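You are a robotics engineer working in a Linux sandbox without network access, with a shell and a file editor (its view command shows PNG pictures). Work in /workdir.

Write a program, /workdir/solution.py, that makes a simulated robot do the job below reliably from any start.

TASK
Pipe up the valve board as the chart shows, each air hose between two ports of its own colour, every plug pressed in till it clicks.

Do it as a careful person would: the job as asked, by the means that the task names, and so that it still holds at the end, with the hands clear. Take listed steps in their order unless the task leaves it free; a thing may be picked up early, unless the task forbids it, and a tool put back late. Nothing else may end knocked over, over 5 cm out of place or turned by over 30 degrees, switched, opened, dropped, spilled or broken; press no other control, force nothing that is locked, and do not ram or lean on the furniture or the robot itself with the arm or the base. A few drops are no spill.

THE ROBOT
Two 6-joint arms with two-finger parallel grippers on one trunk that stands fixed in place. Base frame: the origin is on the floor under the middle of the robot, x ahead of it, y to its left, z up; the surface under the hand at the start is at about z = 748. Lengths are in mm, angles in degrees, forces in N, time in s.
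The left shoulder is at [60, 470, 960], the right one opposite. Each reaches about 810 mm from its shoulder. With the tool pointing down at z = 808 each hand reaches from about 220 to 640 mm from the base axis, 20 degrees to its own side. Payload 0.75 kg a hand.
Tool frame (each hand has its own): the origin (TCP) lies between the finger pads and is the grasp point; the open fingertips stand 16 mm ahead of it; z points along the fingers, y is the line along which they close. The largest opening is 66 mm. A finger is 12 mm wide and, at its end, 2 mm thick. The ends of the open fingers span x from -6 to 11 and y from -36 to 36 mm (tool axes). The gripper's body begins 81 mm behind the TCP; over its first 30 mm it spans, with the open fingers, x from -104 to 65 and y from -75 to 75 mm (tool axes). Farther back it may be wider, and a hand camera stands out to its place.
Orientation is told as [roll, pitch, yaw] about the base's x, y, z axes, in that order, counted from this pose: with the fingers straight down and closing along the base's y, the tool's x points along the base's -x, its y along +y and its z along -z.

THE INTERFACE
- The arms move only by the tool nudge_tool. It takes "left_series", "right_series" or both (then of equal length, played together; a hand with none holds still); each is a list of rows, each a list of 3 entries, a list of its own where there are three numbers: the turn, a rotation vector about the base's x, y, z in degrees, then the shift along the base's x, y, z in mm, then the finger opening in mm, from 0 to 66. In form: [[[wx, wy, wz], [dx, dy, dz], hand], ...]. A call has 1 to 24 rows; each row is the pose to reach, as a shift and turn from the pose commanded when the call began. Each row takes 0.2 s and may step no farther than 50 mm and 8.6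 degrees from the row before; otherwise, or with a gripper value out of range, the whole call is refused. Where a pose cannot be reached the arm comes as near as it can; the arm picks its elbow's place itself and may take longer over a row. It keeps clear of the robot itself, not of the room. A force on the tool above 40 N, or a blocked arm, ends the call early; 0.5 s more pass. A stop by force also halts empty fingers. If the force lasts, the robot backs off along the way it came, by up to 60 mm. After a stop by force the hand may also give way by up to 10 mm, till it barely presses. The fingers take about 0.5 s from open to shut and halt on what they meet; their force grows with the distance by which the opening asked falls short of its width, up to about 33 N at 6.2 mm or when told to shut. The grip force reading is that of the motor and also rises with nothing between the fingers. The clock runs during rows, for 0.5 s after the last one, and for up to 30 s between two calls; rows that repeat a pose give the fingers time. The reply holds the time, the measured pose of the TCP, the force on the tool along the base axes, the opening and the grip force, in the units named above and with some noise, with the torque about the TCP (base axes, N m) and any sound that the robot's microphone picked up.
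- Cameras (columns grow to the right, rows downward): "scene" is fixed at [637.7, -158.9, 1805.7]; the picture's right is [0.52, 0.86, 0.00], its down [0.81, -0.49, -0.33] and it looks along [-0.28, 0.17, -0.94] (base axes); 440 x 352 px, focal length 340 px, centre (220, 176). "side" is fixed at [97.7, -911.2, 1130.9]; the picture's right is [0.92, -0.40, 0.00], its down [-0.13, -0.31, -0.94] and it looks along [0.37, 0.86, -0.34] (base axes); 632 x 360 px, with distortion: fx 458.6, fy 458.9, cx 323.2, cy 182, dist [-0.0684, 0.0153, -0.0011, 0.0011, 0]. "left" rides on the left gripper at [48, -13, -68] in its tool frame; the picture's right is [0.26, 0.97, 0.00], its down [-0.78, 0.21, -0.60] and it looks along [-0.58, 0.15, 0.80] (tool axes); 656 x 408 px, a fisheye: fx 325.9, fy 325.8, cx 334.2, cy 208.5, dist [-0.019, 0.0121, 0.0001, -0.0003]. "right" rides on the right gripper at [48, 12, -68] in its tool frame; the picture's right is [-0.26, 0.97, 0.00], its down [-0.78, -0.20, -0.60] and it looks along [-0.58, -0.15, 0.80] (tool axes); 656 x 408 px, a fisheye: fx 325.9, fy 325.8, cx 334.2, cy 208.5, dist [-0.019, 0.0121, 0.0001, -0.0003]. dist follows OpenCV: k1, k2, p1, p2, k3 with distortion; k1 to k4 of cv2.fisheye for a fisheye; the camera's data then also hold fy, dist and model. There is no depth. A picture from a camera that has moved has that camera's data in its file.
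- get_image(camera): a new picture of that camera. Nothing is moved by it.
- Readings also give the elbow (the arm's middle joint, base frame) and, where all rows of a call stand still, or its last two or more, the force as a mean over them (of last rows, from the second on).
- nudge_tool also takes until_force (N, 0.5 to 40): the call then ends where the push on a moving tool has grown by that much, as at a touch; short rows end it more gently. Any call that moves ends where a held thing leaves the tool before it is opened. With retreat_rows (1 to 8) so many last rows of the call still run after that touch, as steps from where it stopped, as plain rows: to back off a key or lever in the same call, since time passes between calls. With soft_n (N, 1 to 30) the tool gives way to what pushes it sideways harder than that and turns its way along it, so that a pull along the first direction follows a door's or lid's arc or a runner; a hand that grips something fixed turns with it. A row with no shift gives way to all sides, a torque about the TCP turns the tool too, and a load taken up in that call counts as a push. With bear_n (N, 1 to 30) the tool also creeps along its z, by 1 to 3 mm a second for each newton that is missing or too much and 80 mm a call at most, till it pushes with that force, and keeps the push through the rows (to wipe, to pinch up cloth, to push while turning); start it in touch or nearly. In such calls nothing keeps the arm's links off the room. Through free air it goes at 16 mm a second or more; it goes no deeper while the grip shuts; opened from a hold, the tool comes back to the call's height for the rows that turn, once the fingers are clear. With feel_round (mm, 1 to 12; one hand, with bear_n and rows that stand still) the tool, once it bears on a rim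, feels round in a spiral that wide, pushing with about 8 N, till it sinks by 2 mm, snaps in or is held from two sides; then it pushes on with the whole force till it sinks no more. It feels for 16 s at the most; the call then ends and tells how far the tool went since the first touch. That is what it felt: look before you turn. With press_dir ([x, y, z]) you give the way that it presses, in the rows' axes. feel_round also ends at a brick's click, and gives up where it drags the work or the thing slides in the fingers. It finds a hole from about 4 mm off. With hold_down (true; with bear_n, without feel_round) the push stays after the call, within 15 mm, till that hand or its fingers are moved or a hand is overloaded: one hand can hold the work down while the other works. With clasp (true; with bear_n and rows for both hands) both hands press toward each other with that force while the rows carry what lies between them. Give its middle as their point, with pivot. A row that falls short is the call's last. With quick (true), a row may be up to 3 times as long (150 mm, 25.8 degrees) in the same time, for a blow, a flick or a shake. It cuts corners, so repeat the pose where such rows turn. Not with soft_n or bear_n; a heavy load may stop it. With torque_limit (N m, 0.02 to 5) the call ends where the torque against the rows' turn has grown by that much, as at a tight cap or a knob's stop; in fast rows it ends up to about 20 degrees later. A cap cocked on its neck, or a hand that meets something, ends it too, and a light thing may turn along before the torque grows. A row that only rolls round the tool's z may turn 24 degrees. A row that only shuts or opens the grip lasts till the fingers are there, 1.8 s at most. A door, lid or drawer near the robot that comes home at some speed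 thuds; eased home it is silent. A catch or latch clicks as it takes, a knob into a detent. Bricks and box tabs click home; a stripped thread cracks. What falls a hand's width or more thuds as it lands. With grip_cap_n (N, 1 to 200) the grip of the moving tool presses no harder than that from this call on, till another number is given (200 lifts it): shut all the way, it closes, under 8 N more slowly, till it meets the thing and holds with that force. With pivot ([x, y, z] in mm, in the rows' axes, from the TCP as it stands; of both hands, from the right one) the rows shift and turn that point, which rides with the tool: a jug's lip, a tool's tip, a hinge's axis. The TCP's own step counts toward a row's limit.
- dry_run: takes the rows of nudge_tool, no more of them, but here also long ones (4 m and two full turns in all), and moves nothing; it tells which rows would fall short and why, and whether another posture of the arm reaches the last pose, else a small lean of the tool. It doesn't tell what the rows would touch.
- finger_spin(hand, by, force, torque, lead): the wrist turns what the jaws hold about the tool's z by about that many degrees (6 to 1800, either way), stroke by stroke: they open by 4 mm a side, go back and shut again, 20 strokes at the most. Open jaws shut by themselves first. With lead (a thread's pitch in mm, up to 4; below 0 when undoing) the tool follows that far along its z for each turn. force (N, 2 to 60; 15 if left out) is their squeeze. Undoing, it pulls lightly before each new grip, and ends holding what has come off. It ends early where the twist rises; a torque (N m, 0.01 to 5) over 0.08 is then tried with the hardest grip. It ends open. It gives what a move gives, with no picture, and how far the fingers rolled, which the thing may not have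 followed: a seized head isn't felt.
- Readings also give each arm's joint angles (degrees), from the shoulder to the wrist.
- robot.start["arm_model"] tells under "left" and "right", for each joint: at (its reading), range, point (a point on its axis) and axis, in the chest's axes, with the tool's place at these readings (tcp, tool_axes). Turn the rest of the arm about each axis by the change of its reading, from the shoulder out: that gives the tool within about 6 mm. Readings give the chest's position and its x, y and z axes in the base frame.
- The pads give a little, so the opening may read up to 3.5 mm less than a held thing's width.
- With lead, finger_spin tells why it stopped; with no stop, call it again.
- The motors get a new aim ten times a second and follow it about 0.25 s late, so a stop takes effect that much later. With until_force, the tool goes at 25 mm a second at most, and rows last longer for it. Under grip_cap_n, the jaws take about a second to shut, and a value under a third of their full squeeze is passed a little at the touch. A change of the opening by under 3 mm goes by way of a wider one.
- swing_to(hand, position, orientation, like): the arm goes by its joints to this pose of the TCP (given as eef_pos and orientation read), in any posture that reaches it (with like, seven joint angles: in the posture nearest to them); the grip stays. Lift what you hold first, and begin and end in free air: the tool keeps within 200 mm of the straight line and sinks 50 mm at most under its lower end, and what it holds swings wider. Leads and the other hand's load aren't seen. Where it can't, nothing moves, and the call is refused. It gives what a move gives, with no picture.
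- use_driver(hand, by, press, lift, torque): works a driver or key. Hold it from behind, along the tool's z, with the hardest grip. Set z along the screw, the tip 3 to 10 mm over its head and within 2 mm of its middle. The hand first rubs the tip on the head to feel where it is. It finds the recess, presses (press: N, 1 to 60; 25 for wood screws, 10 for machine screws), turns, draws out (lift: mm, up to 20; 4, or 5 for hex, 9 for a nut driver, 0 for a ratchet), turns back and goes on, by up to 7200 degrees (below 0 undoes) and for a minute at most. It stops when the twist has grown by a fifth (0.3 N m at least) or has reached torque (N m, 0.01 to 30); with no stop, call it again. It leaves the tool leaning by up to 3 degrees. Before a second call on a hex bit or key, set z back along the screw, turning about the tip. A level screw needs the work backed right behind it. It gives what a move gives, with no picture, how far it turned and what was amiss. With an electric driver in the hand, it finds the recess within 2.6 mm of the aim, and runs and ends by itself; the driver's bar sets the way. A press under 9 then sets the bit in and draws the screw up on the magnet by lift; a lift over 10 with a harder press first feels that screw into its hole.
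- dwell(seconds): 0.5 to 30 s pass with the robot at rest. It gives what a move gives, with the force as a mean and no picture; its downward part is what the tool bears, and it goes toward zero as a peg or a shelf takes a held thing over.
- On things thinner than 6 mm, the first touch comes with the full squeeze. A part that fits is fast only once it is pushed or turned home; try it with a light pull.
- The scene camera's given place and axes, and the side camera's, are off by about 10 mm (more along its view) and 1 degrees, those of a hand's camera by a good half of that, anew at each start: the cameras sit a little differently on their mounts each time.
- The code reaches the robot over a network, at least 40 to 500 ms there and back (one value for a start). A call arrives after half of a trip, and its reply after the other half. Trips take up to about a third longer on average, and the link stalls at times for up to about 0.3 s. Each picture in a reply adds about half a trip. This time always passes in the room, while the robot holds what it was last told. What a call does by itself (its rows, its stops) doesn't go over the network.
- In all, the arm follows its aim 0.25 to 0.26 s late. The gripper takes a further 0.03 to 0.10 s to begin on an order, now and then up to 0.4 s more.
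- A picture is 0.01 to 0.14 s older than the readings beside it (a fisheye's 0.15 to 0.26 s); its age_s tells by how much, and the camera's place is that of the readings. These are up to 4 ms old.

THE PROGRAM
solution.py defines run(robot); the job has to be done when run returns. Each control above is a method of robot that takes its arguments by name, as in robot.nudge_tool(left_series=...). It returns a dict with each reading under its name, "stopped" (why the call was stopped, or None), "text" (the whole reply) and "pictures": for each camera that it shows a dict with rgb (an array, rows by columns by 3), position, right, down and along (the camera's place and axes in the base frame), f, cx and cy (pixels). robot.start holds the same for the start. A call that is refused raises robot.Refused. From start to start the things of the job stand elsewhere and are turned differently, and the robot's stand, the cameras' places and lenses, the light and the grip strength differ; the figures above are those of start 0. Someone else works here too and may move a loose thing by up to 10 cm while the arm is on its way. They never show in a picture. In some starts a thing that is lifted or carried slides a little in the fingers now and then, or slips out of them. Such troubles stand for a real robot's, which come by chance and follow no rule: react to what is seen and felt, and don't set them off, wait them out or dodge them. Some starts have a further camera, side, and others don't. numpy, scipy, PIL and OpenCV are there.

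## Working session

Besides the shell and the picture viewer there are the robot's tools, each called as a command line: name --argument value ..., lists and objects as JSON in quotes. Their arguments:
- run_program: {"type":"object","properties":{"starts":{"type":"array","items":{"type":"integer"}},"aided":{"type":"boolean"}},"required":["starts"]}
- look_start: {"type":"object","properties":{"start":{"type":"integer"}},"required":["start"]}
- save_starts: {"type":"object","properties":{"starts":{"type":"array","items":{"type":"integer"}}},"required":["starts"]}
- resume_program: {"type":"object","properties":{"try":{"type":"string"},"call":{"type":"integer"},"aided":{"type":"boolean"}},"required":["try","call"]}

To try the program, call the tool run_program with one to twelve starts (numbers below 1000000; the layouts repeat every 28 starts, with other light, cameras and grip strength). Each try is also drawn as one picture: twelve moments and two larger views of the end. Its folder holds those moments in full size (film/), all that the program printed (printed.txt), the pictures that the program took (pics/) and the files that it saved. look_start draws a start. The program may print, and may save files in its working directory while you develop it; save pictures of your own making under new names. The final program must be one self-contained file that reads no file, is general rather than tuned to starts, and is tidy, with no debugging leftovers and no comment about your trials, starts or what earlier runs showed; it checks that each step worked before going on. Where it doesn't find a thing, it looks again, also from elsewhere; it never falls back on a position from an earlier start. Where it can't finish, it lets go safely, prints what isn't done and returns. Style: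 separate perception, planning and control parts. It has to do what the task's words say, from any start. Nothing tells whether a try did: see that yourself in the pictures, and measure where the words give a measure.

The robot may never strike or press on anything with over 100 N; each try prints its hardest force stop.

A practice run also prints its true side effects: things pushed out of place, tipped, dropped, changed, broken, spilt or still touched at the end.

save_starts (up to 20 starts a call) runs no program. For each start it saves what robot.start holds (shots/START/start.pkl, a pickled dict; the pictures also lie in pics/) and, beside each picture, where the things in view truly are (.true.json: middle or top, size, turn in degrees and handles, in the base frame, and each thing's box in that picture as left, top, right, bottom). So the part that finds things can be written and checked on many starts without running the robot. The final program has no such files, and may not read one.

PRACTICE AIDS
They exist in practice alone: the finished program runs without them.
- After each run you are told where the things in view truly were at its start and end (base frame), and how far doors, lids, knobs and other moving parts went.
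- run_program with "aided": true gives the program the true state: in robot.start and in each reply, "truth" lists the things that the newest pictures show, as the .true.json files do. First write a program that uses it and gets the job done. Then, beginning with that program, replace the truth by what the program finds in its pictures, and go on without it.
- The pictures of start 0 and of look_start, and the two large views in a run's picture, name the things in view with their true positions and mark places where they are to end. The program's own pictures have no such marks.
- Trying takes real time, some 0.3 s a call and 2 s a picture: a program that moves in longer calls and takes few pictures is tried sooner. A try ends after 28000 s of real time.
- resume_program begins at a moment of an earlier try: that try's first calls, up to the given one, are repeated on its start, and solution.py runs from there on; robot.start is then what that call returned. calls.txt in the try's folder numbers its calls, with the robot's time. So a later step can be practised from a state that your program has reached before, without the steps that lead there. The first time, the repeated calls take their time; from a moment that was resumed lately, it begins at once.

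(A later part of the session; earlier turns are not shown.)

```bash
cd /workdir; cat src/e_control.py src/f_skills.py
```

```text
# ======================================================================================
# Control: the arms
# ======================================================================================

class Trouble(Exception):
    """A step didn't work."""


class Unreachable(Trouble):
    """A move couldn't be planned; nothing has moved."""


class Slipped(Trouble):
    """A hand has lost what it held."""


class Arm:
    """Moves one arm to true poses, making up for its calibration and for its joints' friction and sag."""

    COMPLIANCE = np.array([0.5, 0.23, 0.25, 0.8, 0.42, 0.8])  # degrees for each N m

    def __init__(self, robot, side, room):
        self.robot, self.side, self.room, self.calibration = robot, side, room, room.calibration
        self.kinematics = self.calibration.kinematics[side]
        self.width = 66.0
        self.held = None  # the plug that it holds, in the tool's frame
        self.by_tip = False  # whether it holds that by the metal tip, leaving the barrel free
        self.friction = np.zeros((2, 6))  # what has been learnt about the joints' lag, backward and forward
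        self.aim = None  # the joints' last goal, and the way that they came there
        self.read(robot.start)
        self.command = self.q.copy()
        room.arms[side] = self

    def read(self, reply):
        self.reply = reply
        self.q = self.kinematics.measured(reply)

    def call(self, name, **arguments):
        """Calls the robot, and notes both arms' readings and what was heard."""
        try:
            reply = getattr(self.robot, name)(**arguments)
        except self.robot.Refused as refusal:
            raise Unreachable(str(refusal)) from refusal
        heard = " ".join(line for line in reply["text"].splitlines() if line.startswith("heard"))
        self.room.sounds += re.findall("snap|pop", heard)
        if name != "get_image":
            for arm in self.room.arms.values():
                arm.read(reply)
        return reply

    @property
    def pose(self):
        return self.calibration.tool(self.side, self.q)

    @property
    def opening(self):
        return self.reply[self.side + "_width"]

    @property
    def force(self):
        return np.array(self.reply[self.side + "_contact_force"])

    @property
    def other(self):
        return next(arm for arm in self.room.arms.values() if arm is not self)

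    def posture(self, p, R):
        return posture(self.calibration, self.side, p, R)

    def wake(self):
        """Makes the commanded pose a known one: about the one that holds the tool where it is."""
        self.command = self._holding_command()
        p, R = self.kinematics.pose(self.command)
        orientation = Rotation.from_matrix(R @ np.diag([-1.0, 1.0, -1.0])).as_euler("xyz", degrees=True)
        self.call("swing_to", hand=self.side, position=p.tolist(), orientation=orientation.tolist(),
                  like=list(self.reply[self.side + "_joint angles"]))

    def _holding_command(self):
        return self.q + np.mean(self._lag_band(self.q), axis=0)

    def _lag_band(self, q):
        """By how much each joint's command leads its reading when it turns backward, and when forward."""
        p, R, pivots, hinges = self.kinematics.chain(q)
        loads = ((1, (pivots[1] + pivots[2]) / 2, 9.8), (2, (pivots[2] + pivots[4]) / 2, 7.8), (5, p - 110 * R[:, 2], 8.8))
        torque = np.zeros(6)
        for last, centre, weight in loads:
            torque[:last + 1] += np.sum(hinges * np.cross(centre - pivots, -UP * weight), axis=1)[:last + 1] / 1000
        sag = np.array([0, -0.155, -0.09, -0.54, -0.29, 0]) * torque - [0, 0.2, 0.055, 0, 0, 0]
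        half = np.array([0, 0.09, 0.05, 0, 0, 0]) * np.abs(torque) + [0.16, 0.48, 0.275, 0.19, 0.22, 0.2]
        return np.sort([sag - half, sag + half] + self.friction, axis=0)

    def learn_friction(self):
        """Corrects the lag by how far the joints have come to rest off their goal, after a move through free air."""
        goal, way = self.aim
        self.friction = np.clip(self.friction + 0.15 * np.clip(goal - self.q, -0.8, 0.8) * [way == -1, way == 1], -0.7, 0.7)

    def commands(self, path):
        """The commands that make the joints follow this path."""
        q, lag, commands = self.q, self.command - self.q, []
        for goal in path:
            low, high = self._lag_band(goal)
            share, lag = np.clip((goal - q) / 0.12, -1, 1), np.clip(lag, low, high)
            lag = lag + np.abs(share) * (np.where(share > 0, high, low) - lag)
            q, self.aim = goal, (goal, share)
            commands.append(q + lag)
        return commands

    def pushing(self, p, R, force, point):
        """The command that takes the tool toward a nearby pose while it pushes with this force at a point of its frame."""
        q = self.calibration.readings_for(self.side, p, R, self.q)
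        jacobian, (low, high) = self.kinematics.jacobian(q), self._lag_band(q)
        torque = (np.degrees(jacobian[:3]).T @ force + jacobian[3:].T @ np.cross(R @ point, force)) / 1000
        return q + (low + high) / 2 + (high - low) / 2 * np.clip((q - self.q) / 0.1, -1, 1) + self.COMPLIANCE * torque

    def straight(self, p, R=None, step=12.0):
        """The joint path that takes the tool straight to a true pose, so many mm to the row."""
        p0, R0 = self.pose
        turn = np.zeros(3) if R is None else rotvec(R @ R0.T)
        count = int(max(np.linalg.norm(p - p0) / step, np.linalg.norm(turn) / 5)) + 1
        path = [self.q]
        for share in np.arange(1, count + 1) / count:
            path.append(self.calibration.readings_for(self.side, p0 + share * (p - p0), rot(share * turn) @ R0, path[-1]))
            if (not self.kinematics.allows(path[-1], 1) or np.abs(path[-1] - path[-2]).max() > 25
                    or stand_gap(self.kinematics, path[-1]) < min(8, stand_gap(self.kinematics, self.q))):
                raise Unreachable(f"the {self.side} arm can't go straight there")
        return path[1:]

    def send(self, commands, width=None, hold=0):
        self.width = self.width if width is None else float(width)
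        play({self: commands}, hold)

    def line(self, p, R=None, width=None, step=12.0, hold=0):
        self.send(self.commands(self.straight(p, R, step)), width, hold)

    def travel(self, q, width=None, **options):
        self.width = self.width if width is None else float(width)
        travel({self: q}, **options)

    def ease(self):
        """Takes the push off the tool and leaves it where it is."""
        self.send([self._holding_command()] * 2)

    def grip(self, width, rows=3):
        self.send([self.command] * rows, width)

    def look(self):
        """A picture from this hand's camera, at rest."""
        camera = self.calibration.view(self.side, self.call("get_image", camera=self.side)["pictures"][self.side], self.q)
        camera.width = self.opening
        return camera


def row_count(arms, q0, q1):
    """How many rows of full length it takes the arms from one set of joint angles to the next."""
    counts = [np.abs(q1 - q0).max() / 12]
    for arm, a, b in zip(arms, q0, q1):
        (p0, R0), (p1, R1) = arm.kinematics.pose(a), arm.kinematics.pose(b)
        counts += [np.linalg.norm(p1 - p0) / 44, np.linalg.norm(rotvec(R1 @ R0.T)) / 7.8]
    return max(counts)


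def play(commands, hold=0):
    """Plays the arms' joint commands as rows; raises Trouble if the robot stops or a hand loses its hold."""
    arms = list(commands)
    rows = [np.array([arm.command for arm in arms])]
    for row in np.stack(list(commands.values()), axis=1):
        rows += list(np.linspace(rows[-1], row, int(row_count(arms, rows[-1], row)) + 2)[1:])
    rows = np.array(rows[1:] + rows[-1:] * hold)
    everyone = (arms[0], arms[0].other)
    for chunk in np.array_split(rows, -(-len(rows) // 24)):
        series = {}
        for arm, path in zip(arms, np.swapaxes(chunk, 0, 1)):
            p0, R0 = arm.kinematics.pose(arm.command)
            series[arm.side + "_series"] = [[rotvec(R @ R0.T).tolist(), (p - p0).tolist(), arm.width]
                                            for p, R in map(arm.kinematics.pose, path)]
        reply = arms[0].call("nudge_tool", **series)
        for arm, command in zip(arms, chunk[-1]):
            arm.command = command
        halted = reply["stopped"] or re.search("out of reach|commanded pose is now", reply["text"])
        for arm in everyone if halted else ():
            arm.wake()
        lost = [arm for arm in everyone if arm.held is not None and arm.opening < (2 if arm.by_tip else 8)]
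        for arm in lost:
            arm.held = None
        if lost:
            raise Slipped(f"the {lost[0].side} hand lost its hold")
        if halted:
            raise Trouble(reply["stopped"] or "a move fell short")


def travel(goals, speed=0.85, hold=0):
    """Takes arms to postures together, by a planned route and gently at both ends."""
    arms = list(goals)
    if any(q is None for q in goals.values()):
        raise Unreachable("a pose is out of reach")
    route = plan_route(arms[0].room, {arm.side: q for arm, q in goals.items()})
    if route is None:
        raise Unreachable("there is no clear way")
    corners = [np.array([arm.q for arm in arms])] + route
    fine = np.array(corners[:1] + [q for a, b in zip(corners, corners[1:]) for q in joint_line(a, b, 4.0)])
    along = np.r_[0, np.cumsum([row_count(arms, a, b) + 1e-6 for a, b in zip(fine, fine[1:])])]
    pace = np.ones(int(along[-1] / speed + 1.3) + (along[-1] > 1.5 * speed))
    pace[[0, -1]] = 0.4
    path = interp1d(along / along[-1], fine, axis=0)(np.minimum(np.cumsum(pace) / pace.sum(), 1))
    play({arm: arm.commands(path[:, k]) for k, arm in enumerate(arms)}, hold)
    for arm, q in goals.items():
        if np.linalg.norm(arm.kinematics.pose(q)[0] - arm.kinematics.pose(arm.q)[0]) > 15:
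            arm.wake()
            raise Trouble(f"something holds the {arm.side} arm back")
        arm.learn_friction()


# ======================================================================================
# Control: the skills
# ======================================================================================

# Views of the board for the calibration, for the left hand: place over the board, azimuth, elevation, camera up.
TOUR = (((-90, 60, 170), -30, 80, False), ((-60, 70, 100), -60, 60, True), ((-80, 70, 100), -100, 55, True),
        ((-130, 40, 70), -90, 42, False), ((-150, 10, 70), -10, 42, False), ((-70, 60, 80), -25, 42, False))
# Where a plug's tip tries for the bore, ahead and aside of where that is seen.
PROBES = ((-1.7, 0), (-3.7, 0), (0.3, 0), (2.5, 0), (-2.7, 1.7), (-2.7, -1.7), (-0.7, 1.7), (-0.7, -1.7), (4.5, 0), (-5.5, 0))
# The presses on a plug that is in its bore: force, and how far the hand leans ahead and aside to free it.
PRESSES = ((10, 0, 0), (12, 0, 0), (15, 0, 0), (15, 2.5, 0), (15, 0, 2), (15, 0, -2), (15, -2.5, 0), (20, 0.5, 0))


def rest(*arms):
    travel({arm: resting_posture(arm.calibration, arm.side) for arm in arms})


def retire(arm):
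    """Takes an empty hand to its rest from wherever it is, backing out first if it is among things."""
    q = resting_posture(arm.calibration, arm.side)
    if np.abs(q - arm.q).max() > 5:
        if arm.room.clearance({arm.side: arm.q}, hoses=True) < 25 or arm.other.held is not None:
            withdraw(arm, -arm.pose[1][:, 2])
        arm.travel(q)


def locate_board(arm, first_views):
    """Finds the board in the hands' first pictures, or else from other places above the table."""
    def views():
        yield from first_views
        rest(arm.other)
        for x, y in ((400, 0), (400, 120), (400, -120), (480, 0), (320, 0)):
            arm.travel(within_reach(arm.calibration, arm.side, np.array([x, y, 1080.0]), tool_axes(20, 60, True)), hold=2)
            yield arm.look()

    for view in views():
        board = find_board(view)
        if board is not None:
            arm.calibration.begin(board)
            for picture in first_views:
                arm.calibration.learn(picture, PORTS)
            return
    raise Trouble("the board isn't to be seen")


def calibrate(arm):
    """Looks at the board's ports from several sides, to learn where the hand and its camera truly are."""
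    calibration, out = arm.calibration, OUTWARD[arm.side]
    for (x, y, z), azimuth, elevation, camera_up in TOUR:
        q = within_reach(calibration, arm.side, calibration.from_board([x, out * y, z]), tool_axes(out * azimuth, elevation, camera_up))
        if q is not None:
            arm.travel(q, hold=2)
            calibration.learn(arm.look(), PORTS)
    say(arm.side, 'doubt', calibration.doubt(arm.side))  #DEV
    if calibration.doubt(arm.side) > 0.6:
        raise Trouble(f"the {arm.side} hand doesn't see the ports")


def consult_chart(arm):
    """Looks at the chart from two sides at most; notes where it stands, and returns its links or None."""
    room, calibration, inward = arm.room, arm.calibration, -OUTWARD[arm.side]
    for azimuths in ((10, 25, -5), (35, 45, 20)):
        orientations = [tool_axes(inward * azimuth, elevation, False) for azimuth in azimuths for elevation in (72, 80, 64)]
        middle = calibration.from_board(on_chart(room.chart, (135, 70)))
        arm.travel(viewing_posture(room, arm.side, middle, 370, orientations, gaze=49), width=66, hold=2)
        view = arm.look()
        pose, share = find_chart(view, calibration)
        say('chart', pose, share, read_chart(view, calibration, pose))  #DEV
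        if share > 0.4:
            room.chart = pose
            links = read_chart(view, calibration, pose)
            if links:
                return links
    return None


def survey(arm, thorough):
    """The plugs that lie on this arm's side of the board; a thorough search also takes in the board and the table's end."""
    room, calibration, out = arm.room, arm.calibration, OUTWARD[arm.side]
    orientations = [tool_axes(-out * azimuth, elevation, True) for azimuth in (10, 30, -10, 50) for elevation in (48, 60)]
    spots = [(-200, 430, 260)] + [(x, 300, 250) for x in (-230, -90, 50)]
    if thorough:
        spots = [(0, 480, 260)] + spots + [(60, 180, 280)] + [(x, 70, 340) for x in (10, -110, -230)]
    views = []
    for x, y, distance in spots:
        target = calibration.from_board([x, out * y, -PORT_HEIGHT])
        with contextlib.suppress(Unreachable):
            arm.travel(viewing_posture(room, arm.side, target, distance, orientations, gaze=49), width=66, hold=1)
            views.append(arm.look())

    def round_board(points):
        (x, y, _), (past_chart, along_chart, _) = calibration.to_board(points).T, room.to_chart(points).T
        beyond = (x > 50) & (out * y > 0) & ((past_chart < 0) | (np.abs(along_chart) > CHART_WIDTH / 2))
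        return (out * y > 185) | beyond | (thorough & (x < -255))

    plugs = lying_plugs(views, calibration, room.seated, round_board)
    if plugs:
        corner = calibration.from_board([-400, out * 390, 0])[:2] - [0, 310]
< truncated lines 313-378 >
...force'])  #DEV
    if not (2 if by_tip else 9.8) < arm.opening < 16:
        arm.grip(30)
        raise Trouble(f"the {arm.side} hand missed the {plug.colour} hose")
    held = plug.within(*arm.pose)
    arm.held, arm.by_tip = Plug(plug.colour, held.centre * [1, 0, 1], held.axis * [1, 0, 1]), by_tip
    if not by_tip:
        refit_hold(arm, arm.look())


def pick(arm, plug, by_tip=False):
    """Grips a lying plug by its barrel or by its tip."""
    width = float(np.clip(9 + 2 * plug.room, 19, 26))
    for _ in range(3):
        grasps = lying_grasps(arm.room, arm.side, plug, by_tip)
        if not grasps:
            raise Trouble(f"the {arm.side} hand can't get at the {plug.colour} plug")
        _, approach, slant = grasps[0]
        R = grasp_axes(plug.axis, approach, slant)
        arm.travel(arm.posture(grip_spot(plug, by_tip) - R @ GRIP_POINT - STANDOFF * approach, R), width=44, hold=2)
        before, plug = plug, sight(arm.look(), plug, (4, 4, 0.5), (4, 4, 1))
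        if arm.room.is_seated(plug):
            raise Trouble(f"that {plug.colour} plug isn't loose")
        if np.linalg.norm(plug.centre - before.centre) < 6 and angle_between(plug.axis, before.axis) < 10:
            break
    approach = square_to(plug.axis, approach)
    R = grasp_axes(plug.axis, approach, slant)
    p = grip_spot(plug, by_tip) - R @ GRIP_POINT
    reach(arm, p - 14 * approach, R, width if angle_between(approach, -UP) < 12 else 19, tolerance=1.5)
    before = arm.force  #DEV
    arm.line(p + 1.3 * approach, R, step=4)
    short = (p - arm.pose[0]) @ approach
    if short > 1:
        say('  short', short)  #DEV
        arm.line(p + min(1 + short, 5) * approach, R, step=4)
    say('  at plug', plug.within(*arm.pose).centre, 'F', before, arm.force)  #DEV
    if arm.force[2] > 11:
        arm.ease()
    arm.grip(15, rows=1)
    close_on(arm, plug, by_tip)


def lift(arm):
    """Peels a hose off where it lies, its plug's tip up, so that whatever lies on it slides off."""
    calibration, (p, R) = arm.calibration, arm.pose
    arm.line(p + 30 * UP)
    way = unit((R @ arm.held.axis) * [1, 1, 0])
    q = tip_up_posture(calibration, arm.side, arm.held, np.r_[p[:2], calibration.table_z + 455] - 130 * way, azimuth_of(way))
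    arm.travel(raised(calibration, arm.side, arm.q, 300) if q is None else q, speed=0.7)


def lift_end(arm):
    """Raises the loose end of a hose that is seated in a port."""
    (p, R), port = arm.pose, arm.calibration.port(arm.room.anchor)
    arm.line(p + 30 * UP)
    arm.travel(within_reach(arm.calibration, arm.side, port + 0.6 * (p - port) * [1, 1, 0] + 215 * UP, R), speed=0.5)


def own_place(arm):
    """A place on a hand's own side from which a hose hangs clear of the table."""
    return np.array([380, arm.calibration.from_board([0, OUTWARD[arm.side] * 330, 0])[1], 1280])


def dangle(arm):
    """Holds a hose up on the hand's own side; returns about where its free plug hangs."""
    q, hanging = dangling_posture(arm.calibration, arm.side, arm.held, own_place(arm), -OUTWARD[arm.side] * 45)
    arm.travel(q, speed=0.7)
    return hanging


def hangs_clear(arm):
    """Has the other hand look whether a lifted hose hangs with no loop in it and no other hose on it."""
    watcher, expected = arm.other, dangle(arm)
    orientations = [tool_axes(OUTWARD[arm.side] * azimuth, elevation, False) for elevation in (12, 22) for azimuth in (70, 55, 85)]
    watcher.travel(viewing_posture(arm.room, watcher.side, expected + 50 * UP, 300, orientations, gaze=22), width=66, hold=2)
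    view, held = watcher.look(), arm.held.moved(*arm.pose)
    rest(watcher)
    plugs = [plug for plug in hanging_plugs(view, held, expected) if plug.score > 0.3]
    for p in plugs[:1]: say('  dangling', p.centre, 'score %.2f' % p.score, 'rel', p.centre - arm.pose[0], 'camera', view.p)  #DEV
    return not (snared(view, held, expected) or (plugs and plugs[0].centre[2] > arm.pose[0][2] - 135))


def unloop(arm):
    """Turns a held plug's tip up and back, so that a loop in its hose falls out."""
    arm.travel(tip_up_posture(arm.calibration, arm.side, arm.held, own_place(arm), -OUTWARD[arm.side] * 90), hold=4)
    dangle(arm)


def lay_down(arm, origin=None):
    """Lays a hose that one hand holds on the table: where the tool picked it up, or else beside the board."""
    calibration, out = arm.calibration, OUTWARD[arm.side]
    if origin is None or out * calibration.to_board(origin[0])[1] < 195:
        R = grasp_axes(heading(-out * 90), -UP, slant_of(arm.held))
        origin = calibration.from_board([-110, out * 250, 8 - PORT_HEIGHT]) - R @ GRIP_POINT, R
    p, R = origin
    way = unit((R @ arm.held.axis) * [1, 1, 0])
    dangle(arm)
    for back, height in ((170, 380), (120, 200), (0, 40)):
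        arm.travel(within_reach(calibration, arm.side, p - back * way + height * UP, R), speed=0.6)
    arm.line(arm.pose[0] - 34 * UP, R, step=8)
    withdraw(arm, UP)


def level_orientations(azimuths):
    return [tool_axes(azimuth, 90 - SLANT, False) for azimuth in azimuths]


def find_hanging(arm, expected):
    """Looks for the free plug of the hose that the other hand holds up, from up to three sides; it may still swing."""
    held, inward = arm.other.held.moved(*arm.other.pose), -OUTWARD[arm.side]
    for azimuths, gaze in (((60, 45, 75), 20), ((25, 40, 10), 30), ((90, 75, 105), 20)):
        arm.travel(viewing_posture(arm.room, arm.side, expected, 260, level_orientations(inward * np.array(azimuths)), gaze), width=66)
        for pause, least in ((1.0, 0.4), (4.0, 0.25)):
            arm.call("dwell", seconds=pause)
            plugs = [plug for plug in hanging_plugs(arm.look(), held, expected) if plug.score > least]
            for p in plugs[:1]: say('  hanging', p.centre, p.axis, 'score %.2f' % p.score, 'rel', p.centre - arm.other.pose[0], 'truth', truth_near(p))  #DEV
            if plugs and plugs[0].centre[2] > arm.other.pose[0][2] - 85:
                raise Trouble(f"the {held.colour} hose has a loop in it")
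            if plugs:
                return plugs[0]
    raise Trouble(f"the {held.colour} hose doesn't hang free")


def present(arm):
    """Holds a hose up so that its free plug hangs handy for the other hand; returns that plug as this sees it."""
    q, expected = presenting_posture(arm.calibration, arm.side, arm.held)
    arm.travel(q, speed=0.6)
    plug, handy = find_hanging(arm.other, expected), expected - [30, OUTWARD[arm.side] * 40, 0]
    shift = handy - plug.centre
    if shift[2] > 35 or np.linalg.norm(shift[:2]) > 55:
        p, R = arm.pose
        arm.travel(within_reach(arm.calibration, arm.side, p + shift, R), speed=0.4)
        plug = find_hanging(arm.other, handy)
    return plug


def still(arm, plug):
    """Watches a hanging plug till it has stopped swinging."""
    for _ in range(8):
        before, plug = plug, sight(arm.look(), plug, 3, 2)
        if np.linalg.norm(plug.centre - before.centre) < 1.0:
            return plug
        arm.call("dwell", seconds=1.3)
    return plug


def take(arm, plug, by_tip, toward):
    """Grips a plug that is in the air by its barrel or by its tip, coming about that way; else the hand backs off."""
    def aim():
        way = square_to(plug.axis, approach)
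        R = grasp_axes(plug.axis, way, slant)
        return grip_spot(plug, by_tip) - R @ GRIP_POINT + 1.5 * way, R, way

    grasps = airy_grasps(arm.room, arm.side, plug, by_tip, toward)
    if not grasps:
        raise Trouble(f"the {arm.side} hand can't get at the plug")
    _, approach, slant = grasps[0]
    say('  grasp %.0f cost %.1f toward %.0f slant %.0f' % (azimuth_of(approach), grasps[0][0], azimuth_of(toward), slant))  #DEV
    p, R, way = aim()
    arm.travel(arm.posture(p - STANDOFF * way, R), width=50, hold=2)
    plug = sight(arm.look(), plug)
    first, standoff = plug.centre, arm.pose
    try:
        for _ in range(4):
            p, R, way = aim()
            reach(arm, p, R, 36, tolerance=1.5)
            arm.grip(36, rows=1)
            before, plug = plug, sight(arm.look(), plug, 2 + 3 * np.abs(way), 2)
            if np.linalg.norm(plug.centre - before.centre) > 7:
                plug = still(arm, plug)
            miss = aim()[0] - arm.pose[0]
            if (np.linalg.norm(miss) < 3.5 and abs(miss @ plug.axis) < 2) or np.linalg.norm(plug.centre - first) > 22:
                break
        if np.linalg.norm(miss) > 6:
            raise Trouble(f"the {arm.side} hand pushes the hose away")
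        close_on(arm, plug, by_tip)
    except Trouble:
        arm.grip(44)
        arm.line(*standoff)
        raise


def hand_over(arm, by_tip):
    """Has the other hand take the free end of the hose that this one holds."""
    taker, plug = arm.other, present(arm)
    across = unit(np.cross(UP, plug.centre - arm.pose[0]))
    toward = across * np.sign(across @ (plug.centre - taker.kinematics.pivots[1]))
    sideways = level_orientations(azimuth_of(toward) + np.array([45, -45, 30, -30, 0]))
    taker.travel(viewing_posture(arm.room, taker.side, plug.centre, 170, sideways), hold=2)
    take(taker, still(taker, sight(taker.look(), plug, 3, 3)), by_tip, toward)


def let_hang(arm):
    """Lets go of one end of a hose that both hands hold, at the place where it will hang."""
    keeper, azimuth = arm.other, -OUTWARD[arm.side] * 35
    spread(arm.room.arms.values())
    q, hanging = presenting_posture(arm.calibration, keeper.side, keeper.held)
    R = upright(arm.held, azimuth)
    travel({keeper: q, arm: arm.posture(hanging - R @ arm.held.centre, R)}, speed=0.6)
    withdraw(arm, -heading(azimuth))


def pass_on(arm, port, elsewhere):
    """Has the other hand take over the free end of a hose that is seated in a port."""
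    q, toward = offering_posture(arm.room, arm.side, port, elsewhere)
    say('  offer', q is not None and where(arm, q))  #DEV
    arm.travel(q, speed=0.6)
    snap(arm.robot)  #DEV
    take(arm.other, arm.held.moved(*arm.pose).blurred(3, 4), not arm.by_tip, toward)
    snap(arm.robot)  #DEV
    withdraw(arm, -unit(arm.pose[1][:, 2] * [1, 1, 0]))


def spread(arms):
    """Takes two hands that hold one hose apart, facing each other."""
    travel({arm: arm.posture(np.array([385, OUTWARD[arm.side] * 125, 1080.0]), tool_axes(-OUTWARD[arm.side] * 85, 52, False))
            for arm in arms}, speed=0.6)


def withdraw(arm, backward):
    """Opens the fingers and takes them away from what they held."""
    arm.held = None
    arm.grip(RELEASE_WIDTH)
    p, R = arm.pose
    try:
        arm.line(p + 24 * backward + 4 * UP, R, step=8)
        arm.line(p + 24 * backward - 60 * R[:, 2] + 15 * UP, R, step=20)
    except Unreachable:
        arm.travel(raised(arm.calibration, arm.side, arm.q, 50))


def hover(arm, port, azimuth):
    """Stands the held plug over a port and looks; returns where the port's mouth is for this arm."""
    room, calibration = arm.room, arm.calibration
    for _ in range(2):
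        before, R = arm.held, upright(arm.held, azimuth)
        arm.line(calibration.port(port) + 14 * UP - R @ arm.held.tip, R, step=8, hold=2)
        view = calibration.learn(arm.look(), [name for name in PORTS if name not in room.seated])
        refit_hold(arm, view)
        p, R = arm.pose
        mouth = p + R @ view.tool[1].T @ (calibration.port(port) - view.tool[0])
        say('  hover', port, azimuth, 'ports', view.ports, 'local', mouth - calibration.port(port), 'q', arm.q)  #DEV
        if angle_between(arm.held.axis, before.axis) < 6:
            return mouth
        if not any(way == azimuth for way, *_ in insertion_poses(room, arm.side, port, azimuth, arm.held)):
            break
    raise Trouble(f"the plug has turned in the {arm.side} hand")


def tip_of(arm):
    return arm.held.moved(*arm.pose).tip


def push(arm, spot, R, force, rows=2, sink=2.0):
    """Pushes the held plug down with a force and sideways toward a spot; returns how deep its tip is."""
    aim = np.r_[spot[:2], tip_of(arm)[2] - sink]
    sideways = np.clip(1.5 * (aim - tip_of(arm)), -4, 4) * [1, 1, 0]
    arm.send([arm.pushing(aim - R @ arm.held.tip, R, sideways - force * UP, arm.held.tip)] * rows)
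    say('  push', force, 'tip', tip_of(arm) - spot, 'F', arm.reply[arm.side + '_contact_force'], 'w', arm.opening, arm.room.sounds[-1:])  #DEV
    return spot[2] - tip_of(arm)[2]


def enter(arm, mouth, azimuth, clicked):
    """Finds the port's bore with the plug's tip; returns the spot at which it went in, or None."""
    R, ahead, aside = upright(arm.held, azimuth), heading(azimuth), heading(azimuth + 90)
    for a, b in PROBES:
        spot = mouth + a * ahead + b * aside
        if tip_of(arm)[2] < mouth[2] + 3:
            arm.line(arm.pose[0] + (mouth[2] + 5 - tip_of(arm)[2]) * UP, R, step=4)
        reach(arm, spot + 3 * UP - R @ arm.held.tip, R, step=4, tolerance=0.5)
        arm.line(spot - 2 * UP - R @ arm.held.tip, R, step=2)
        say('  try %.1f %.1f' % (a, b), 'tip', tip_of(arm) - spot)  #DEV
        if tip_of(arm)[2] > mouth[2] + 5 or np.linalg.norm((tip_of(arm) - spot)[:2]) > 4:
            return None  # Something is in the hand's way.
        push(arm, spot, R, 4)
        depth = push(arm, spot, R, 7)
        if depth > 9 and not clicked():
            return None  # It has slid down beside the port.
        if depth > 4 or (depth > 2 and push(arm, spot, R, 10) > 4):
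            return spot
    return None


def press_home(arm, spot, azimuth, clicked):
    """Presses the plug harder and harder, rocking it, till it clicks; then eases off."""
    R, ahead, aside = upright(arm.held, azimuth), heading(azimuth), heading(azimuth + 90)
    for force, a, b in PRESSES:
        if clicked() or push(arm, spot + a * ahead + b * aside, R, force) > SEATED_DEPTH + 3:
            break
    if clicked():
        push(arm, spot, R, force + 2, rows=1)
    arm.ease()


def draw_out(arm, mouth):
    """Lifts the held plug off a port, gently while it may be wedged in it."""
    for force in (-3, -7):
        if arm.held is not None and tip_of(arm)[2] < mouth[2] - 2:
            push(arm, mouth, arm.pose[1], force, sink=-4)
    arm.line(arm.pose[0] + 30 * UP, step=5)


def seat(arm, port, azimuth):
    """Presses the held plug into a port till it clicks, and lets go; else the hand goes back the way it came."""
    sounds, entry, mouth = arm.room.sounds, arm.pose, arm.calibration.port(port)
    earlier = len(sounds)

    def clicked():
        return sounds[earlier:][-1:] == ["snap"]

    try:
        mouth = hover(arm, port, azimuth)
        spot = enter(arm, mouth, azimuth, clicked)
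        if spot is not None:
            press_home(arm, (spot + mouth) / 2, azimuth, clicked)
        if not clicked():
            raise Trouble(f"the plug didn't click into {port}")
    except Trouble:
        if not clicked():
            draw_out(arm, mouth)
            arm.line(*entry)
            raise
    arm.room.seated.add(port)
    withdraw(arm, -heading(azimuth))
```

```bash
cd /workdir; cat src/g_job.py
```

```text
# ======================================================================================
# The job
# ======================================================================================

class Job:
    """Does step by step what the hands' holds and the seated plugs call for next."""

    PATIENCE = 32  # steps without a further plug seated
    FAILURES = 9  # steps in a row that go wrong

    def __init__(self, robot):
        self.calibration = Calibration(robot.start, {side: Kinematics(robot.start, side) for side in SIDES})
        self.room = Room(self.calibration)
        self.arms = {side: Arm(robot, side, self.room) for side in SIDES}
        self.first_views = [self.calibration.view(side, robot.start["pictures"][side], self.arms[side].q) for side in SIDES[::-1]]
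        self.links, self.schedule = [], None
        self.link, self.hands = None, None  # the link in work, and the side of the hand for each of its ports
        self.lying = {}  # for each side the plugs that are known to lie there
        self.thorough = False  # whether a hose may lie just anywhere
        self.spare = []  # the plugs that lay about when the hose in work was fetched
        self.tried = []  # places from which plugs have been fetched, or not
        self.failures = 0  # since the last step that worked
        self.tangles, self.regrips = 0, 0  # hoses put back, and plugs gripped anew, since one was last seated
        self.pops = 0  # how many of the plugs that were heard to come out have been dealt with
        self.unseen = None  # the ports whose plugs the last check didn't see; None till there is one

    @property
    def done(self):
        return frozenset(link for link in self.links if self.room.seated.issuperset(link))

    @property
    def finished(self):
        return len(self.done) == len(self.links) and self.unseen is not None

    @property
    def holders(self):
        return [arm for arm in self.arms.values() if arm.held is not None]

    @property
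    def popped(self):
        return self.room.sounds.count("pop") > self.pops

    def prepare(self):
        """Finds the board, calibrates both arms on it and reads the chart."""
        left, right = self.arms.values()
        for arm in (left, right):
            arm.wake()
        locate_board(right, [] if self.failures % 2 else self.first_views)
        rest(left)
        for arm in (right, left):
            calibrate(arm)
            self.links = self.links or consult_chart(arm) or []
            rest(arm)
        say('calibrated', self.calibration.x[:4])  #DEV
        if not self.links:
            raise Trouble("the chart can't be read")
        self.schedule, self.failures = Schedule(self.room, self.links), 0

    def look_about(self):
        """Each plug that lies about, with the side of the hand that saw it."""
        for side, arm in self.arms.items():
            if side not in self.lying:
                self.lying[side] = survey(arm, self.thorough)
                rest(arm)
        return [(side, plug) for side, plugs in self.lying.items() for plug in plugs]

    def picking_cost(self, side, plug, by_tip=False):
        grasps = lying_grasps(self.room, side, plug, by_tip)
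        tries = sum(np.linalg.norm(plug.centre - place) < 20 for place in self.tried)
        return (grasps[0][0] / 2 if grasps else np.inf) - 3 * plug.score + 1.5 * max(0, 8 - plug.room) + 8 * tries

    def choices(self, plugs):
        """Each way to begin a link with one of these plugs: cost, link, side and plug.

        The order of the links is given up only for want of hoses; one that has got onto the board comes first."""
        done = self.done
        costs = {link: self.schedule.cost(link, done) for link in self.links if link not in done}
        beside = [plug for _, plug in plugs if abs(self.calibration.to_board(plug.centre)[1]) > 185]
        for side, plug in plugs:
            links = [link for link in costs if PORT_COLOUR[link[0]] == plug.colour]
            cost = self.picking_cost(side, plug) + 12 * plug.covered
            if plug not in beside:
                missing = 2 * len(links) - sum(other.colour == plug.colour for other in beside)
                cost += -15 * self.thorough if missing > 1 and self.failures < 3 else 10
            for link in links:
                delay = costs[link] - min(costs.values())
                if cost < np.inf and (delay < 3 or self.failures > 2):
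                    yield cost + 6 * delay + 3 * (OUTWARD[side] * PORT_PLACE[link[1]][1] < 0), link, side, plug

    def fetch(self):
        """Chooses the next link and a hose for it, and lifts that by one plug."""
        plugs = self.look_about()
        choices = sorted(self.choices(plugs), key=lambda choice: choice[0])
        for c in choices[:3]: say('  choice %.1f' % c[0], c[1], c[2], c[3].centre)  #DEV
        if not choices:
            self.thorough = True
            raise Trouble("no hose is to be had")
        _, self.link, side, plug = choices[0]
        self.hands = self.schedule.hands(self.link, self.done)[1]
        say('LINK', self.link, self.hands, side, plug.centre)  #DEV
        self.spare = [other for _, other in plugs if other is not plug]
        self.tried.append(plug.centre)
        if self.thorough:
            self.lying.clear()
        self.lying.pop(side, None)
        arm = self.arms[side]
        pick(arm, plug)
        self.thorough, self.failures, origin = False, 0, arm.pose
        lift(arm)
        if not hangs_clear(arm) and self.tangles < 4:
            self.tangles += 1
            snap(arm.robot)  #DEV
            lay_down(arm, origin)
            raise Trouble(f"the {plug.colour} hose came up tangled")

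    def retrieve(self):
        """Picks up the loose end of a half-seated hose."""
        self.thorough = True
        self.lying.clear()
        anchor, port = self.calibration.port(self.link[0]), self.link[1]
        seating = {side: self.schedule.port_cost(port, side, self.done) for side in SIDES}
        options = []
        for (_, plug), side, by_tip in itertools.product(self.look_about(), SIDES, (False, True)):
            if plug.colour == PORT_COLOUR[port] and np.linalg.norm(plug.centre - anchor) < HOSE_LENGTH + 30:
                cost = self.picking_cost(side, plug, by_tip) + seating[self.arms[side].other.side if by_tip else side] / 2
                cost += 15 * by_tip + 100 * any(np.linalg.norm(plug.centre - other.centre) < 25 for other in self.spare)
                options.append((cost, side, plug, by_tip))
        self.lying.clear()
        for c in sorted(options, key=lambda c: c[0])[:3]: say('  loose %.1f' % c[0], c[1], c[2].centre, c[2].axis, c[3], truth_near(c[2]))  #DEV
        cost, side, plug, by_tip = min(options, key=lambda option: option[0], default=(np.inf, None, None, None))
        if cost > 90:
            raise Trouble(f"the loose end of the hose in {self.link[0]} is not to be had")
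        self.tried.append(plug.centre)
        pick(self.arms[side], plug, by_tip)
        self.thorough, self.failures = False, 0
        lift_end(self.arms[side])

    def plug_in(self, arm, port):
        """Takes a held plug to a port and seats it; the other hand follows if it holds the hose's other end."""
        if self.failures:
            lift_end(arm) if arm.other.held is None else spread(self.arms.values())
        ways = list(itertools.islice(plan_approaches(self.room, arm, self.link, port), self.failures + 1))
        if not ways:
            raise Trouble(f"the {arm.side} hand can't reach {port}")
        azimuth, postures = ways[self.failures % len(ways)]
        say('SEAT', arm.side, port, azimuth)  #DEV
        for a, q in postures.items(): say('  goal', a, where(self.arms[a], q))  #DEV
        travel({self.arms[side]: q for side, q in postures.items()}, speed=0.6)
        seat(arm, port, azimuth)
        self.failures, self.tangles, self.regrips, self.unseen = 0, 0, 0, None
        rest(arm)
        if not self.holders: snap(arm.robot)  #DEV

    def fit(self, arm):
        """Whether a hand holds its plug as its part calls for; after some new grips a poorer hold will do."""
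        if arm.by_tip or arm.side not in self.hands:
            return arm.by_tip == (arm.side not in self.hands)
        if self.regrips > 2:
            return well_held(arm.held, 2.5)
        return not awkward(self.room, arm, self.link, self.link[self.hands.index(arm.side)])

    def first_end(self):
        """Gets the hose into both hands, each with the hold that it needs, and seats its first plug."""
        holders = self.holders
        unfit = [arm for arm in holders if len(holders) == 2 and not self.fit(arm)]
        if len(holders) == 1 and self.failures > 3:
            self.lying.pop(holders[0].side, None)
            lay_down(holders[0])
            rest(*self.arms.values())
        elif len(holders) == 1:
            if self.failures % 2:
                unloop(holders[0])
            hand_over(holders[0], by_tip=holders[0].other.side not in self.hands)
            self.failures = 0
            spread(self.arms.values())
        elif (unfit and self.failures % 2 == 0) or self.failures % 3 == 2:
            self.regrips += 1
            let_hang(unfit[0] if unfit else self.arms[self.hands[0]])
            self.failures = 0
        else:
            self.plug_in(self.arms[self.hands[0]], self.link[0])

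    def second_end(self):
        """Gets the free plug of a half-seated hose into a hand that can seat it, and seats it."""
        arm = self.holders[0]
        if arm.by_tip or self.failures % 4 == 3 or (not well_held(arm.held, 1.5) and self.failures < 2):
            pass_on(arm, self.link[0], elsewhere=self.failures > 0)
            self.failures = 0
            rest(arm)
        else:
            self.plug_in(arm, self.link[1])

    def check(self):
        """Looks whether the plugs stand in their ports; one that doesn't, and was heard to come out, is to be done again."""
        unseen = set(self.room.seated)
        for arm in self.arms.values():
            unseen -= inspect(arm, sorted(unseen))
            rest(arm)
        say('CHECK unseen', unseen)  #DEV
        if self.popped:
            self.room.seated -= unseen
        self.unseen, self.pops = unseen, self.room.sounds.count("pop")

    def step(self):
        room, holders = self.room, self.holders
        if holders and self.popped and room.anchor:
            room.seated.discard(room.anchor)
            self.pops += 1
        halves = [(a, b) for link in self.links for a, b in (link, link[::-1]) if a in room.seated and b not in room.seated]
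        if not holders:
            self.link = halves[0] if halves else None
        room.anchor = self.link[0] if self.link in halves else None
        room.arches = {link: arch(link) for link in self.done}
        state(self)  #DEV
        if holders:
            self.second_end() if room.anchor else self.first_end()
        elif self.popped or len(self.done) == len(self.links):
            self.check()
        else:
            self.retrieve() if room.anchor else self.fetch()

    def recover(self, trouble):
        """Takes empty hands out of the way after a step has gone wrong."""
        print(f"Trying again: {trouble}.")
        say('TROUBLE', trouble)  #DEV
        snap(self.arms["left"].robot)  #DEV
        self.failures += 1
        if not self.holders:
            self.lying.clear()
            self.thorough |= isinstance(trouble, Slipped) or self.failures > 2
        for arm in self.arms.values():
            if arm.held is None:
                with contextlib.suppress(Trouble):
                    retire(arm)

    def work(self):
        most, idle = 0, 0
        while not self.finished and idle < self.PATIENCE and self.failures < self.FAILURES:
            try:
                self.step() if self.schedule else self.prepare()
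            except Trouble as trouble:
                self.recover(trouble)
            most, idle = (len(self.room.seated), 0) if len(self.room.seated) > most else (most, idle + 1)

    def leave(self):
        """Puts down whatever the hands hold, and takes them clear."""
        with contextlib.suppress(Trouble):
            if len(self.holders) == 2:
                let_hang(self.holders[0])
                rest(self.holders[0].other)
            if self.holders and not self.room.anchor:
                lay_down(self.holders[0])
        for arm in self.arms.values():
            with contextlib.suppress(Trouble):
                if arm.held is not None:
                    withdraw(arm, -arm.pose[1][:, 2])
                retire(arm)

    def report(self):
        if not self.links:
            print("Not done: no hose is plugged in.")
        for a, b in self.links:
            if (a, b) not in self.done:
                print(f"Not done: the {PORT_COLOUR[a]} hose from {a} to {b}.")
        if self.unseen:
            print(f"Clicked in, but not seen afterwards: the plugs in {', '.join(sorted(self.unseen))}.")
        if self.links and len(self.done) == len(self.links):
            print(f"All {len(self.links)} hoses are plugged in as the chart shows.")


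def run(robot):
    job = Job(robot)
    try:
        job.work()
    finally:
        job.leave()
        job.report()
```

```bash
cd /workdir; W=220 tmp/L 022_start170 205 222; echo ----; W=220 tmp/L 022_start192 138 152; echo ----; W=200 tmp/L 022_start175 400 500
```

```text
[208 410s] lying blue [414.47 283.52 745.35] -97 score 0.77 17.0 0.0
[208 410s] lying red [321.94 313.41 745.49] -95 score 0.67 17.0 0.0
[208 410s] lying blue [369.51 288.74 746.51] -90 score 0.66 17.0 0.0
[208 410s] lying red [276.58 322.7 745.32] -100 score 0.63 17.0 0.0
[209 417s] choice -0.5 ('3A', 'CLAMP A') right [458.6 -236.4 745.67]
[209 417s] choice -0.1 ('3A', 'CLAMP A') right [415.29 -220.52 745.27]
[209 417s] choice 2.9 ('3A', 'CLAMP A') left [369.51 288.74 746.51]
[209 417s] LINK ('3A', 'CLAMP A') ('right', 'left') right [458.6 -236.4 745.67]
[212 424s] sight [456.66 -237.1 745.97] [0.34 0.94 0.05] moved [-1.93 -0.7 0.3] score 0.77 0 truth ([4.3, 1.6, -0.4], 90)
[213 426s] reach miss [-0.79 -0.75 -0.87] [-0.79 -0.75 -0.87] [-0.02 -0.03 0.21 -0.04 -0.11 -0.02]
[214 428s] at plug [1.73 0.19 11.92] F [0.2 -0.8 3.6] [-9. -4.3 10.]
[215 429s] TEXT ['stopped in row 1 (right hand): the force on the tool passed its limit at 40 N (the readings are from after the stop); the commanded pose is now the measured one']
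[217 430s] TROUBLE stopped in row 1 (right hand): the force on the tool passed its limit at 40 N (the readings are from after the stop); the commanded pose is now the measured one
----
[138 264s] lying yellow [361.55 -336.53 747.84] 76 score 0.75 17.0 0.0
[138 264s] lying blue [506.5 -392.12 748.18] 88 score 0.72 17.0 0.0
[138 264s] lying blue [460.81 -390.2 747.75] 89 score 0.71 17.0 0.0
[138 264s] lying yellow [317.33 -326.18 748.58] 75 score 0.68 2.5 0.0
[140 273s] choice -0.5 ('2A', 'DOOR A') left [456.61 138.36 746.9]
[140 273s] choice -0.3 ('2A', 'DOOR A') left [410.26 143.3 746.34]
[140 273s] choice 1.6 ('2A', 'DOOR A') right [506.5 -392.12 748.18]
[140 273s] LINK ('2A', 'DOOR A') ('right', 'left') left [456.61 138.36 746.9]
[142 279s] sight [455.9 138.34 747.27] [-0.11 -0.99 0.02] moved [-0.71 -0.01 0.37] score 0.77 0 truth ([-1.9, -2.4, -1.5], 90)
[143 281s] reach miss [0.03 -0.31 -0.62] [0.03 -0.31 -0.62] [-0. 0.11 0.15 -0.01 -0.07 -0.03]
[144 282s] at plug [3.3 -1.12 12.03] F [-8.7 5.9 5.3] [-10.9 7.3 7.7]
[145 283s] TEXT ['stopped in row 1 (left hand): the force on the tool passed its limit at 40 N (the readings are from after the stop); the commanded pose is now the measured one']
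[147 285s] TROUBLE stopped in row 1 (left hand): the force on the tool passed its limit at 40 N (the readings are from after the stop); the commanded pose is now the measured one
----
[401 668s] lying yellow [552.07 -315.55 749.] 40 score 0.71 2.5 0.8
[401 668s] lying yellow [517.29 -280.62 747.24] 39 score 0.71 17.0 0.91
[402 675s] choice 11.5 ('1B', 'SHUTTLE B') right [517.29 -280.62 747.24]
[402 675s] choice 17.4 ('1B', 'SHUTTLE B') right [552.07 -315.55 749.]
[402 675s] LINK ('1B', 'SHUTTLE B') ('left', 'right') right [517.29 -280.62 747.24]
[405 683s] sight [517.02 -280.8 746.1] [0.77 0.63 0.07] moved [-0.27 -0.18 -1.14] score 0.77 0 truth ([9.1, 93.1, 56.3], 0)
[406 685s] reach miss [0.39 0.81 0.31] [0.39 0.81 0.31] [-0.05 -0.09 0.05 -0.03 -0. 0.13]
[407 686s] short 1.8478046208601508
[408 687s] at plug [0.8 0.25 13.08] F [-11.1 -3.4 7.] [-16.1 -5.3 14.5]
[411 690s] closed 12.4 33.0
[412 690s] hold [1.02 -1.05 12.81] [53.93 -1.59] tip [23.65 -1.5 29.29] score 0.45 w 12.4
[414 696s] TEXT ['heard: thud, thud']
[419 712s] dangling [463.23 -280.09 1057.93] score 0.68 rel [83.49 96.28 -223.04] camera [412.25 -17.43 1096.72]
[419 712s] snared 0
[423 720s] hanging [422.92 -37.12 981.63] [-0.24 0.17 -0.95] score 0.59 rel [82.17 92.29 -230.18] truth ([-1.7, 52.5, -170.0], 2)
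[427 725s] hanging [375.7 -20.94 1035.24] [-0.2 0.13 -0.97] score 0.49 rel [82.57 95.78 -230.64] truth ([45.1, 36.7, -223.5], 2)
[429 728s] sight [375.23 -18.18 1034.19] [-0.22 0.23 -0.95] moved [-0.47 2.76 -1.05] score 0.66 1 truth ([45.7, 33.1, -222.6], 2)
[430 728s] sight [375. -16.96 1034.19] [-0.22 0.29 -0.93] moved [-0.23 1.22 0.] score 0.67 1 truth ([46.0, 31.3, -222.8], 2)
[432 730s] sight [375.15 -17.41 1034.15] [-0.22 0.3 -0.93] moved [0.15 -0.45 -0.05] score 0.69 1 truth ([45.8, 31.7, -222.8], 2)
[432 730s] grasp -47 cost 3.4 toward -41 slant 55
[434 734s] sight [374.01 -20.22 1034.89] [-0.24 0.26 -0.94] moved [-1.14 -2.81 0.74] score 0.47 1 truth ([47.1, 34.9, -223.5], 2)
[435 736s] reach miss [-0.33 0.35 -0.4] [-0.33 0.35 -0.4] [-0.03 -0.09 -0.07 0.07 0.02 0.01]
[437 737s] sight [375.83 -21.21 1034.13] [-0.24 0.21 -0.95] moved [1.82 -0.98 -0.76] score 0.47 1 truth ([45.4, 36.3, -222.6], 2)
[438 739s] closed 12.5 32.9
[439 739s] hold [3.62 0.34 12.53] [53.68 -0.15] tip [26.18 0.29 29.12] score 0.24 w 12.5
[440 742s] awkward left 1B 0.0 1.1 True
[440 742s] awkward right SHUTTLE B 0.3 0.3 True
[440 742s] entry [(0.0), (-0.7), (-1.3), (-2.0)]
[440 742s] SEAT left 1B -90
[440 742s] goal left [0. 112. 70.] az -90 el 36 q [27. 48. 68. 65. 53. -101.]
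[440 742s] goal right [-196. -67. 150.] az 30 el 55 q [58. 5. 114. -29. 34. 49.]
[443 750s] hold [-0.48 1.48 17.22] [54.58 -0.11] tip [22.34 1.45 33.45] score 0.29 w 12.1
[443 750s] hover 1B -90 ports ['1B', 'SHUTTLE B'] local [-0.09 -0.2 -0.53] q [32.32 56.07 55.33 62.53 50.57 -93.11]
[445 753s] reach miss [-1.52 -2.27 1.66] [-0.72 -0.11 -0.5] [-0.02 -0.08 -0.07 0.07 0. -0.]
[446 754s] try -1.7 0.0 tip [1.61 -0.51 0.56]
[447 755s] push 4 tip [0.41 -0.38 0.23] F [12.6, -7.5, 8.8] w 12.1 ['snap']
[448 756s] push 7 tip [0.29 -0.2 0.13] F [0.4, 1.1, 10.5] w 12.1 ['snap']
[451 758s] reach miss [-1.29 -1.31 -0.77] [-0.37 -0.22 0.06] [-0. -0.08 -0.07 0.07 0. -0.01]
[452 760s] try -3.7 0.0 tip [0.37 0.41 0.37]
[453 761s] push 4 tip [0.89 -0.63 0.19] F [-11.1, 7.8, 9.1] w 12.1 ['snap']
[454 762s] push 7 tip [0.96 -0.6 -0.24] F [8.9, -4.4, 11.1] w 12.1 ['snap']
[457 765s] reach miss [-1.68 -1.24 0.41] [-0.71 0.61 -0.46] [-0. -0.08 -0.03 0.1 -0.02 -0.01]
[458 766s] try 0.3 0.0 tip [1.37 -1.02 0.62]
[459 767s] push 4 tip [0.37 0.05 0.48] F [-5.4, 3.6, 7.5] w 12.1 ['snap']
[460 768s] push 7 tip [0.25 -0.12 0.36] F [4.0, 0.7, 13.0] w 12.1 ['snap']
[464 771s] reach miss [-1.14 -1.73 0.93] [1.58 -0.22 -0.42] [-0. -0.08 -0.03 0.13 -0.03 -0.01]
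[465 773s] try 2.5 0.0 tip [0.56 -0.36 -0.53]
[466 774s] push 4 tip [0.9 -0.69 -2.58] F [11.5, -7.0, 6.9] w 12.1 ['snap']
[467 774s] push 7 tip [0.78 0.02 -5.11] F [-7.4, 2.3, 10.0] w 12.1 ['snap']
[468 776s] push 10 tip [0.74 -0.35 -5.81] F [12.1, -11.5, 8.8] w 11.8 ['snap']
[469 776s] push 12 tip [1.03 -0.44 -6.17] F [3.8, -1.5, 15.3] w 11.7 ['snap']
[470 777s] push 15 tip [0.93 -0.49 -6.85] F [10.7, -7.3, 15.3] w 11.6 ['snap']
[471 778s] push 15 tip [0.91 1.72 -6.89] F [-2.7, 9.6, 19.3] w 11.6 ['snap']
[472 779s] push 15 tip [-0.64 -0.09 -7.26] F [-14.3, 2.0, 18.7] w 11.6 ['snap']
[473 780s] push 15 tip [2.45 1.43 -7.19] F [28.6, -13.9, 4.7] w 11.1 ['snap']
[474 781s] push 15 tip [0.72 -0.93 -7.74] F [-9.4, 1.5, 18.2] w 11.1 ['snap']
[475 782s] push 20 tip [0.63 1.69 -7.67] F [-12.1, 13.3, 24.0] w 11.1 ['snap']
[477 784s] push -3 tip [0.49 0.3 -6.54] F [30.5, -18.7, -15.1] w 11.0 ['snap']
[478 786s] TEXT ['stopped in row 2 (left hand): the force on the tool passed its limit at 40 N (the readings are from after the stop); the commanded pose is now the measured one']
[480 787s] TROUBLE stopped in row 2 (left hand): the force on the tool passed its limit at 40 N (the readings are from after the stop); the commanded pose is now the measured one
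[482 787s] awkward left 1B 0.0 1.1 False
[482 787s] awkward right SHUTTLE B 0.3 0.3 True
[483 789s] TEXT ['stopped in row 3 (left hand): the force on the tool passed its limit at 40 N (the readings are from after the stop); the commanded pose is now the measured one']
[485 790s] TROUBLE stopped in row 3 (left hand): the force on the tool passed its limit at 40 N (the readings are from after the stop); the commanded pose is now the measured one
[487 790s] awkward left 1B 0.0 1.1 False
[487 790s] awkward right SHUTTLE B 0.3 0.3 True
[497 812s] hanging [412.83 -38.45 984.27] [-0.33 0.08 -0.94] score 0.74 rel [73.62 91.05 -231.6] truth ([8.2, 54.7, -172.8], 2)
```

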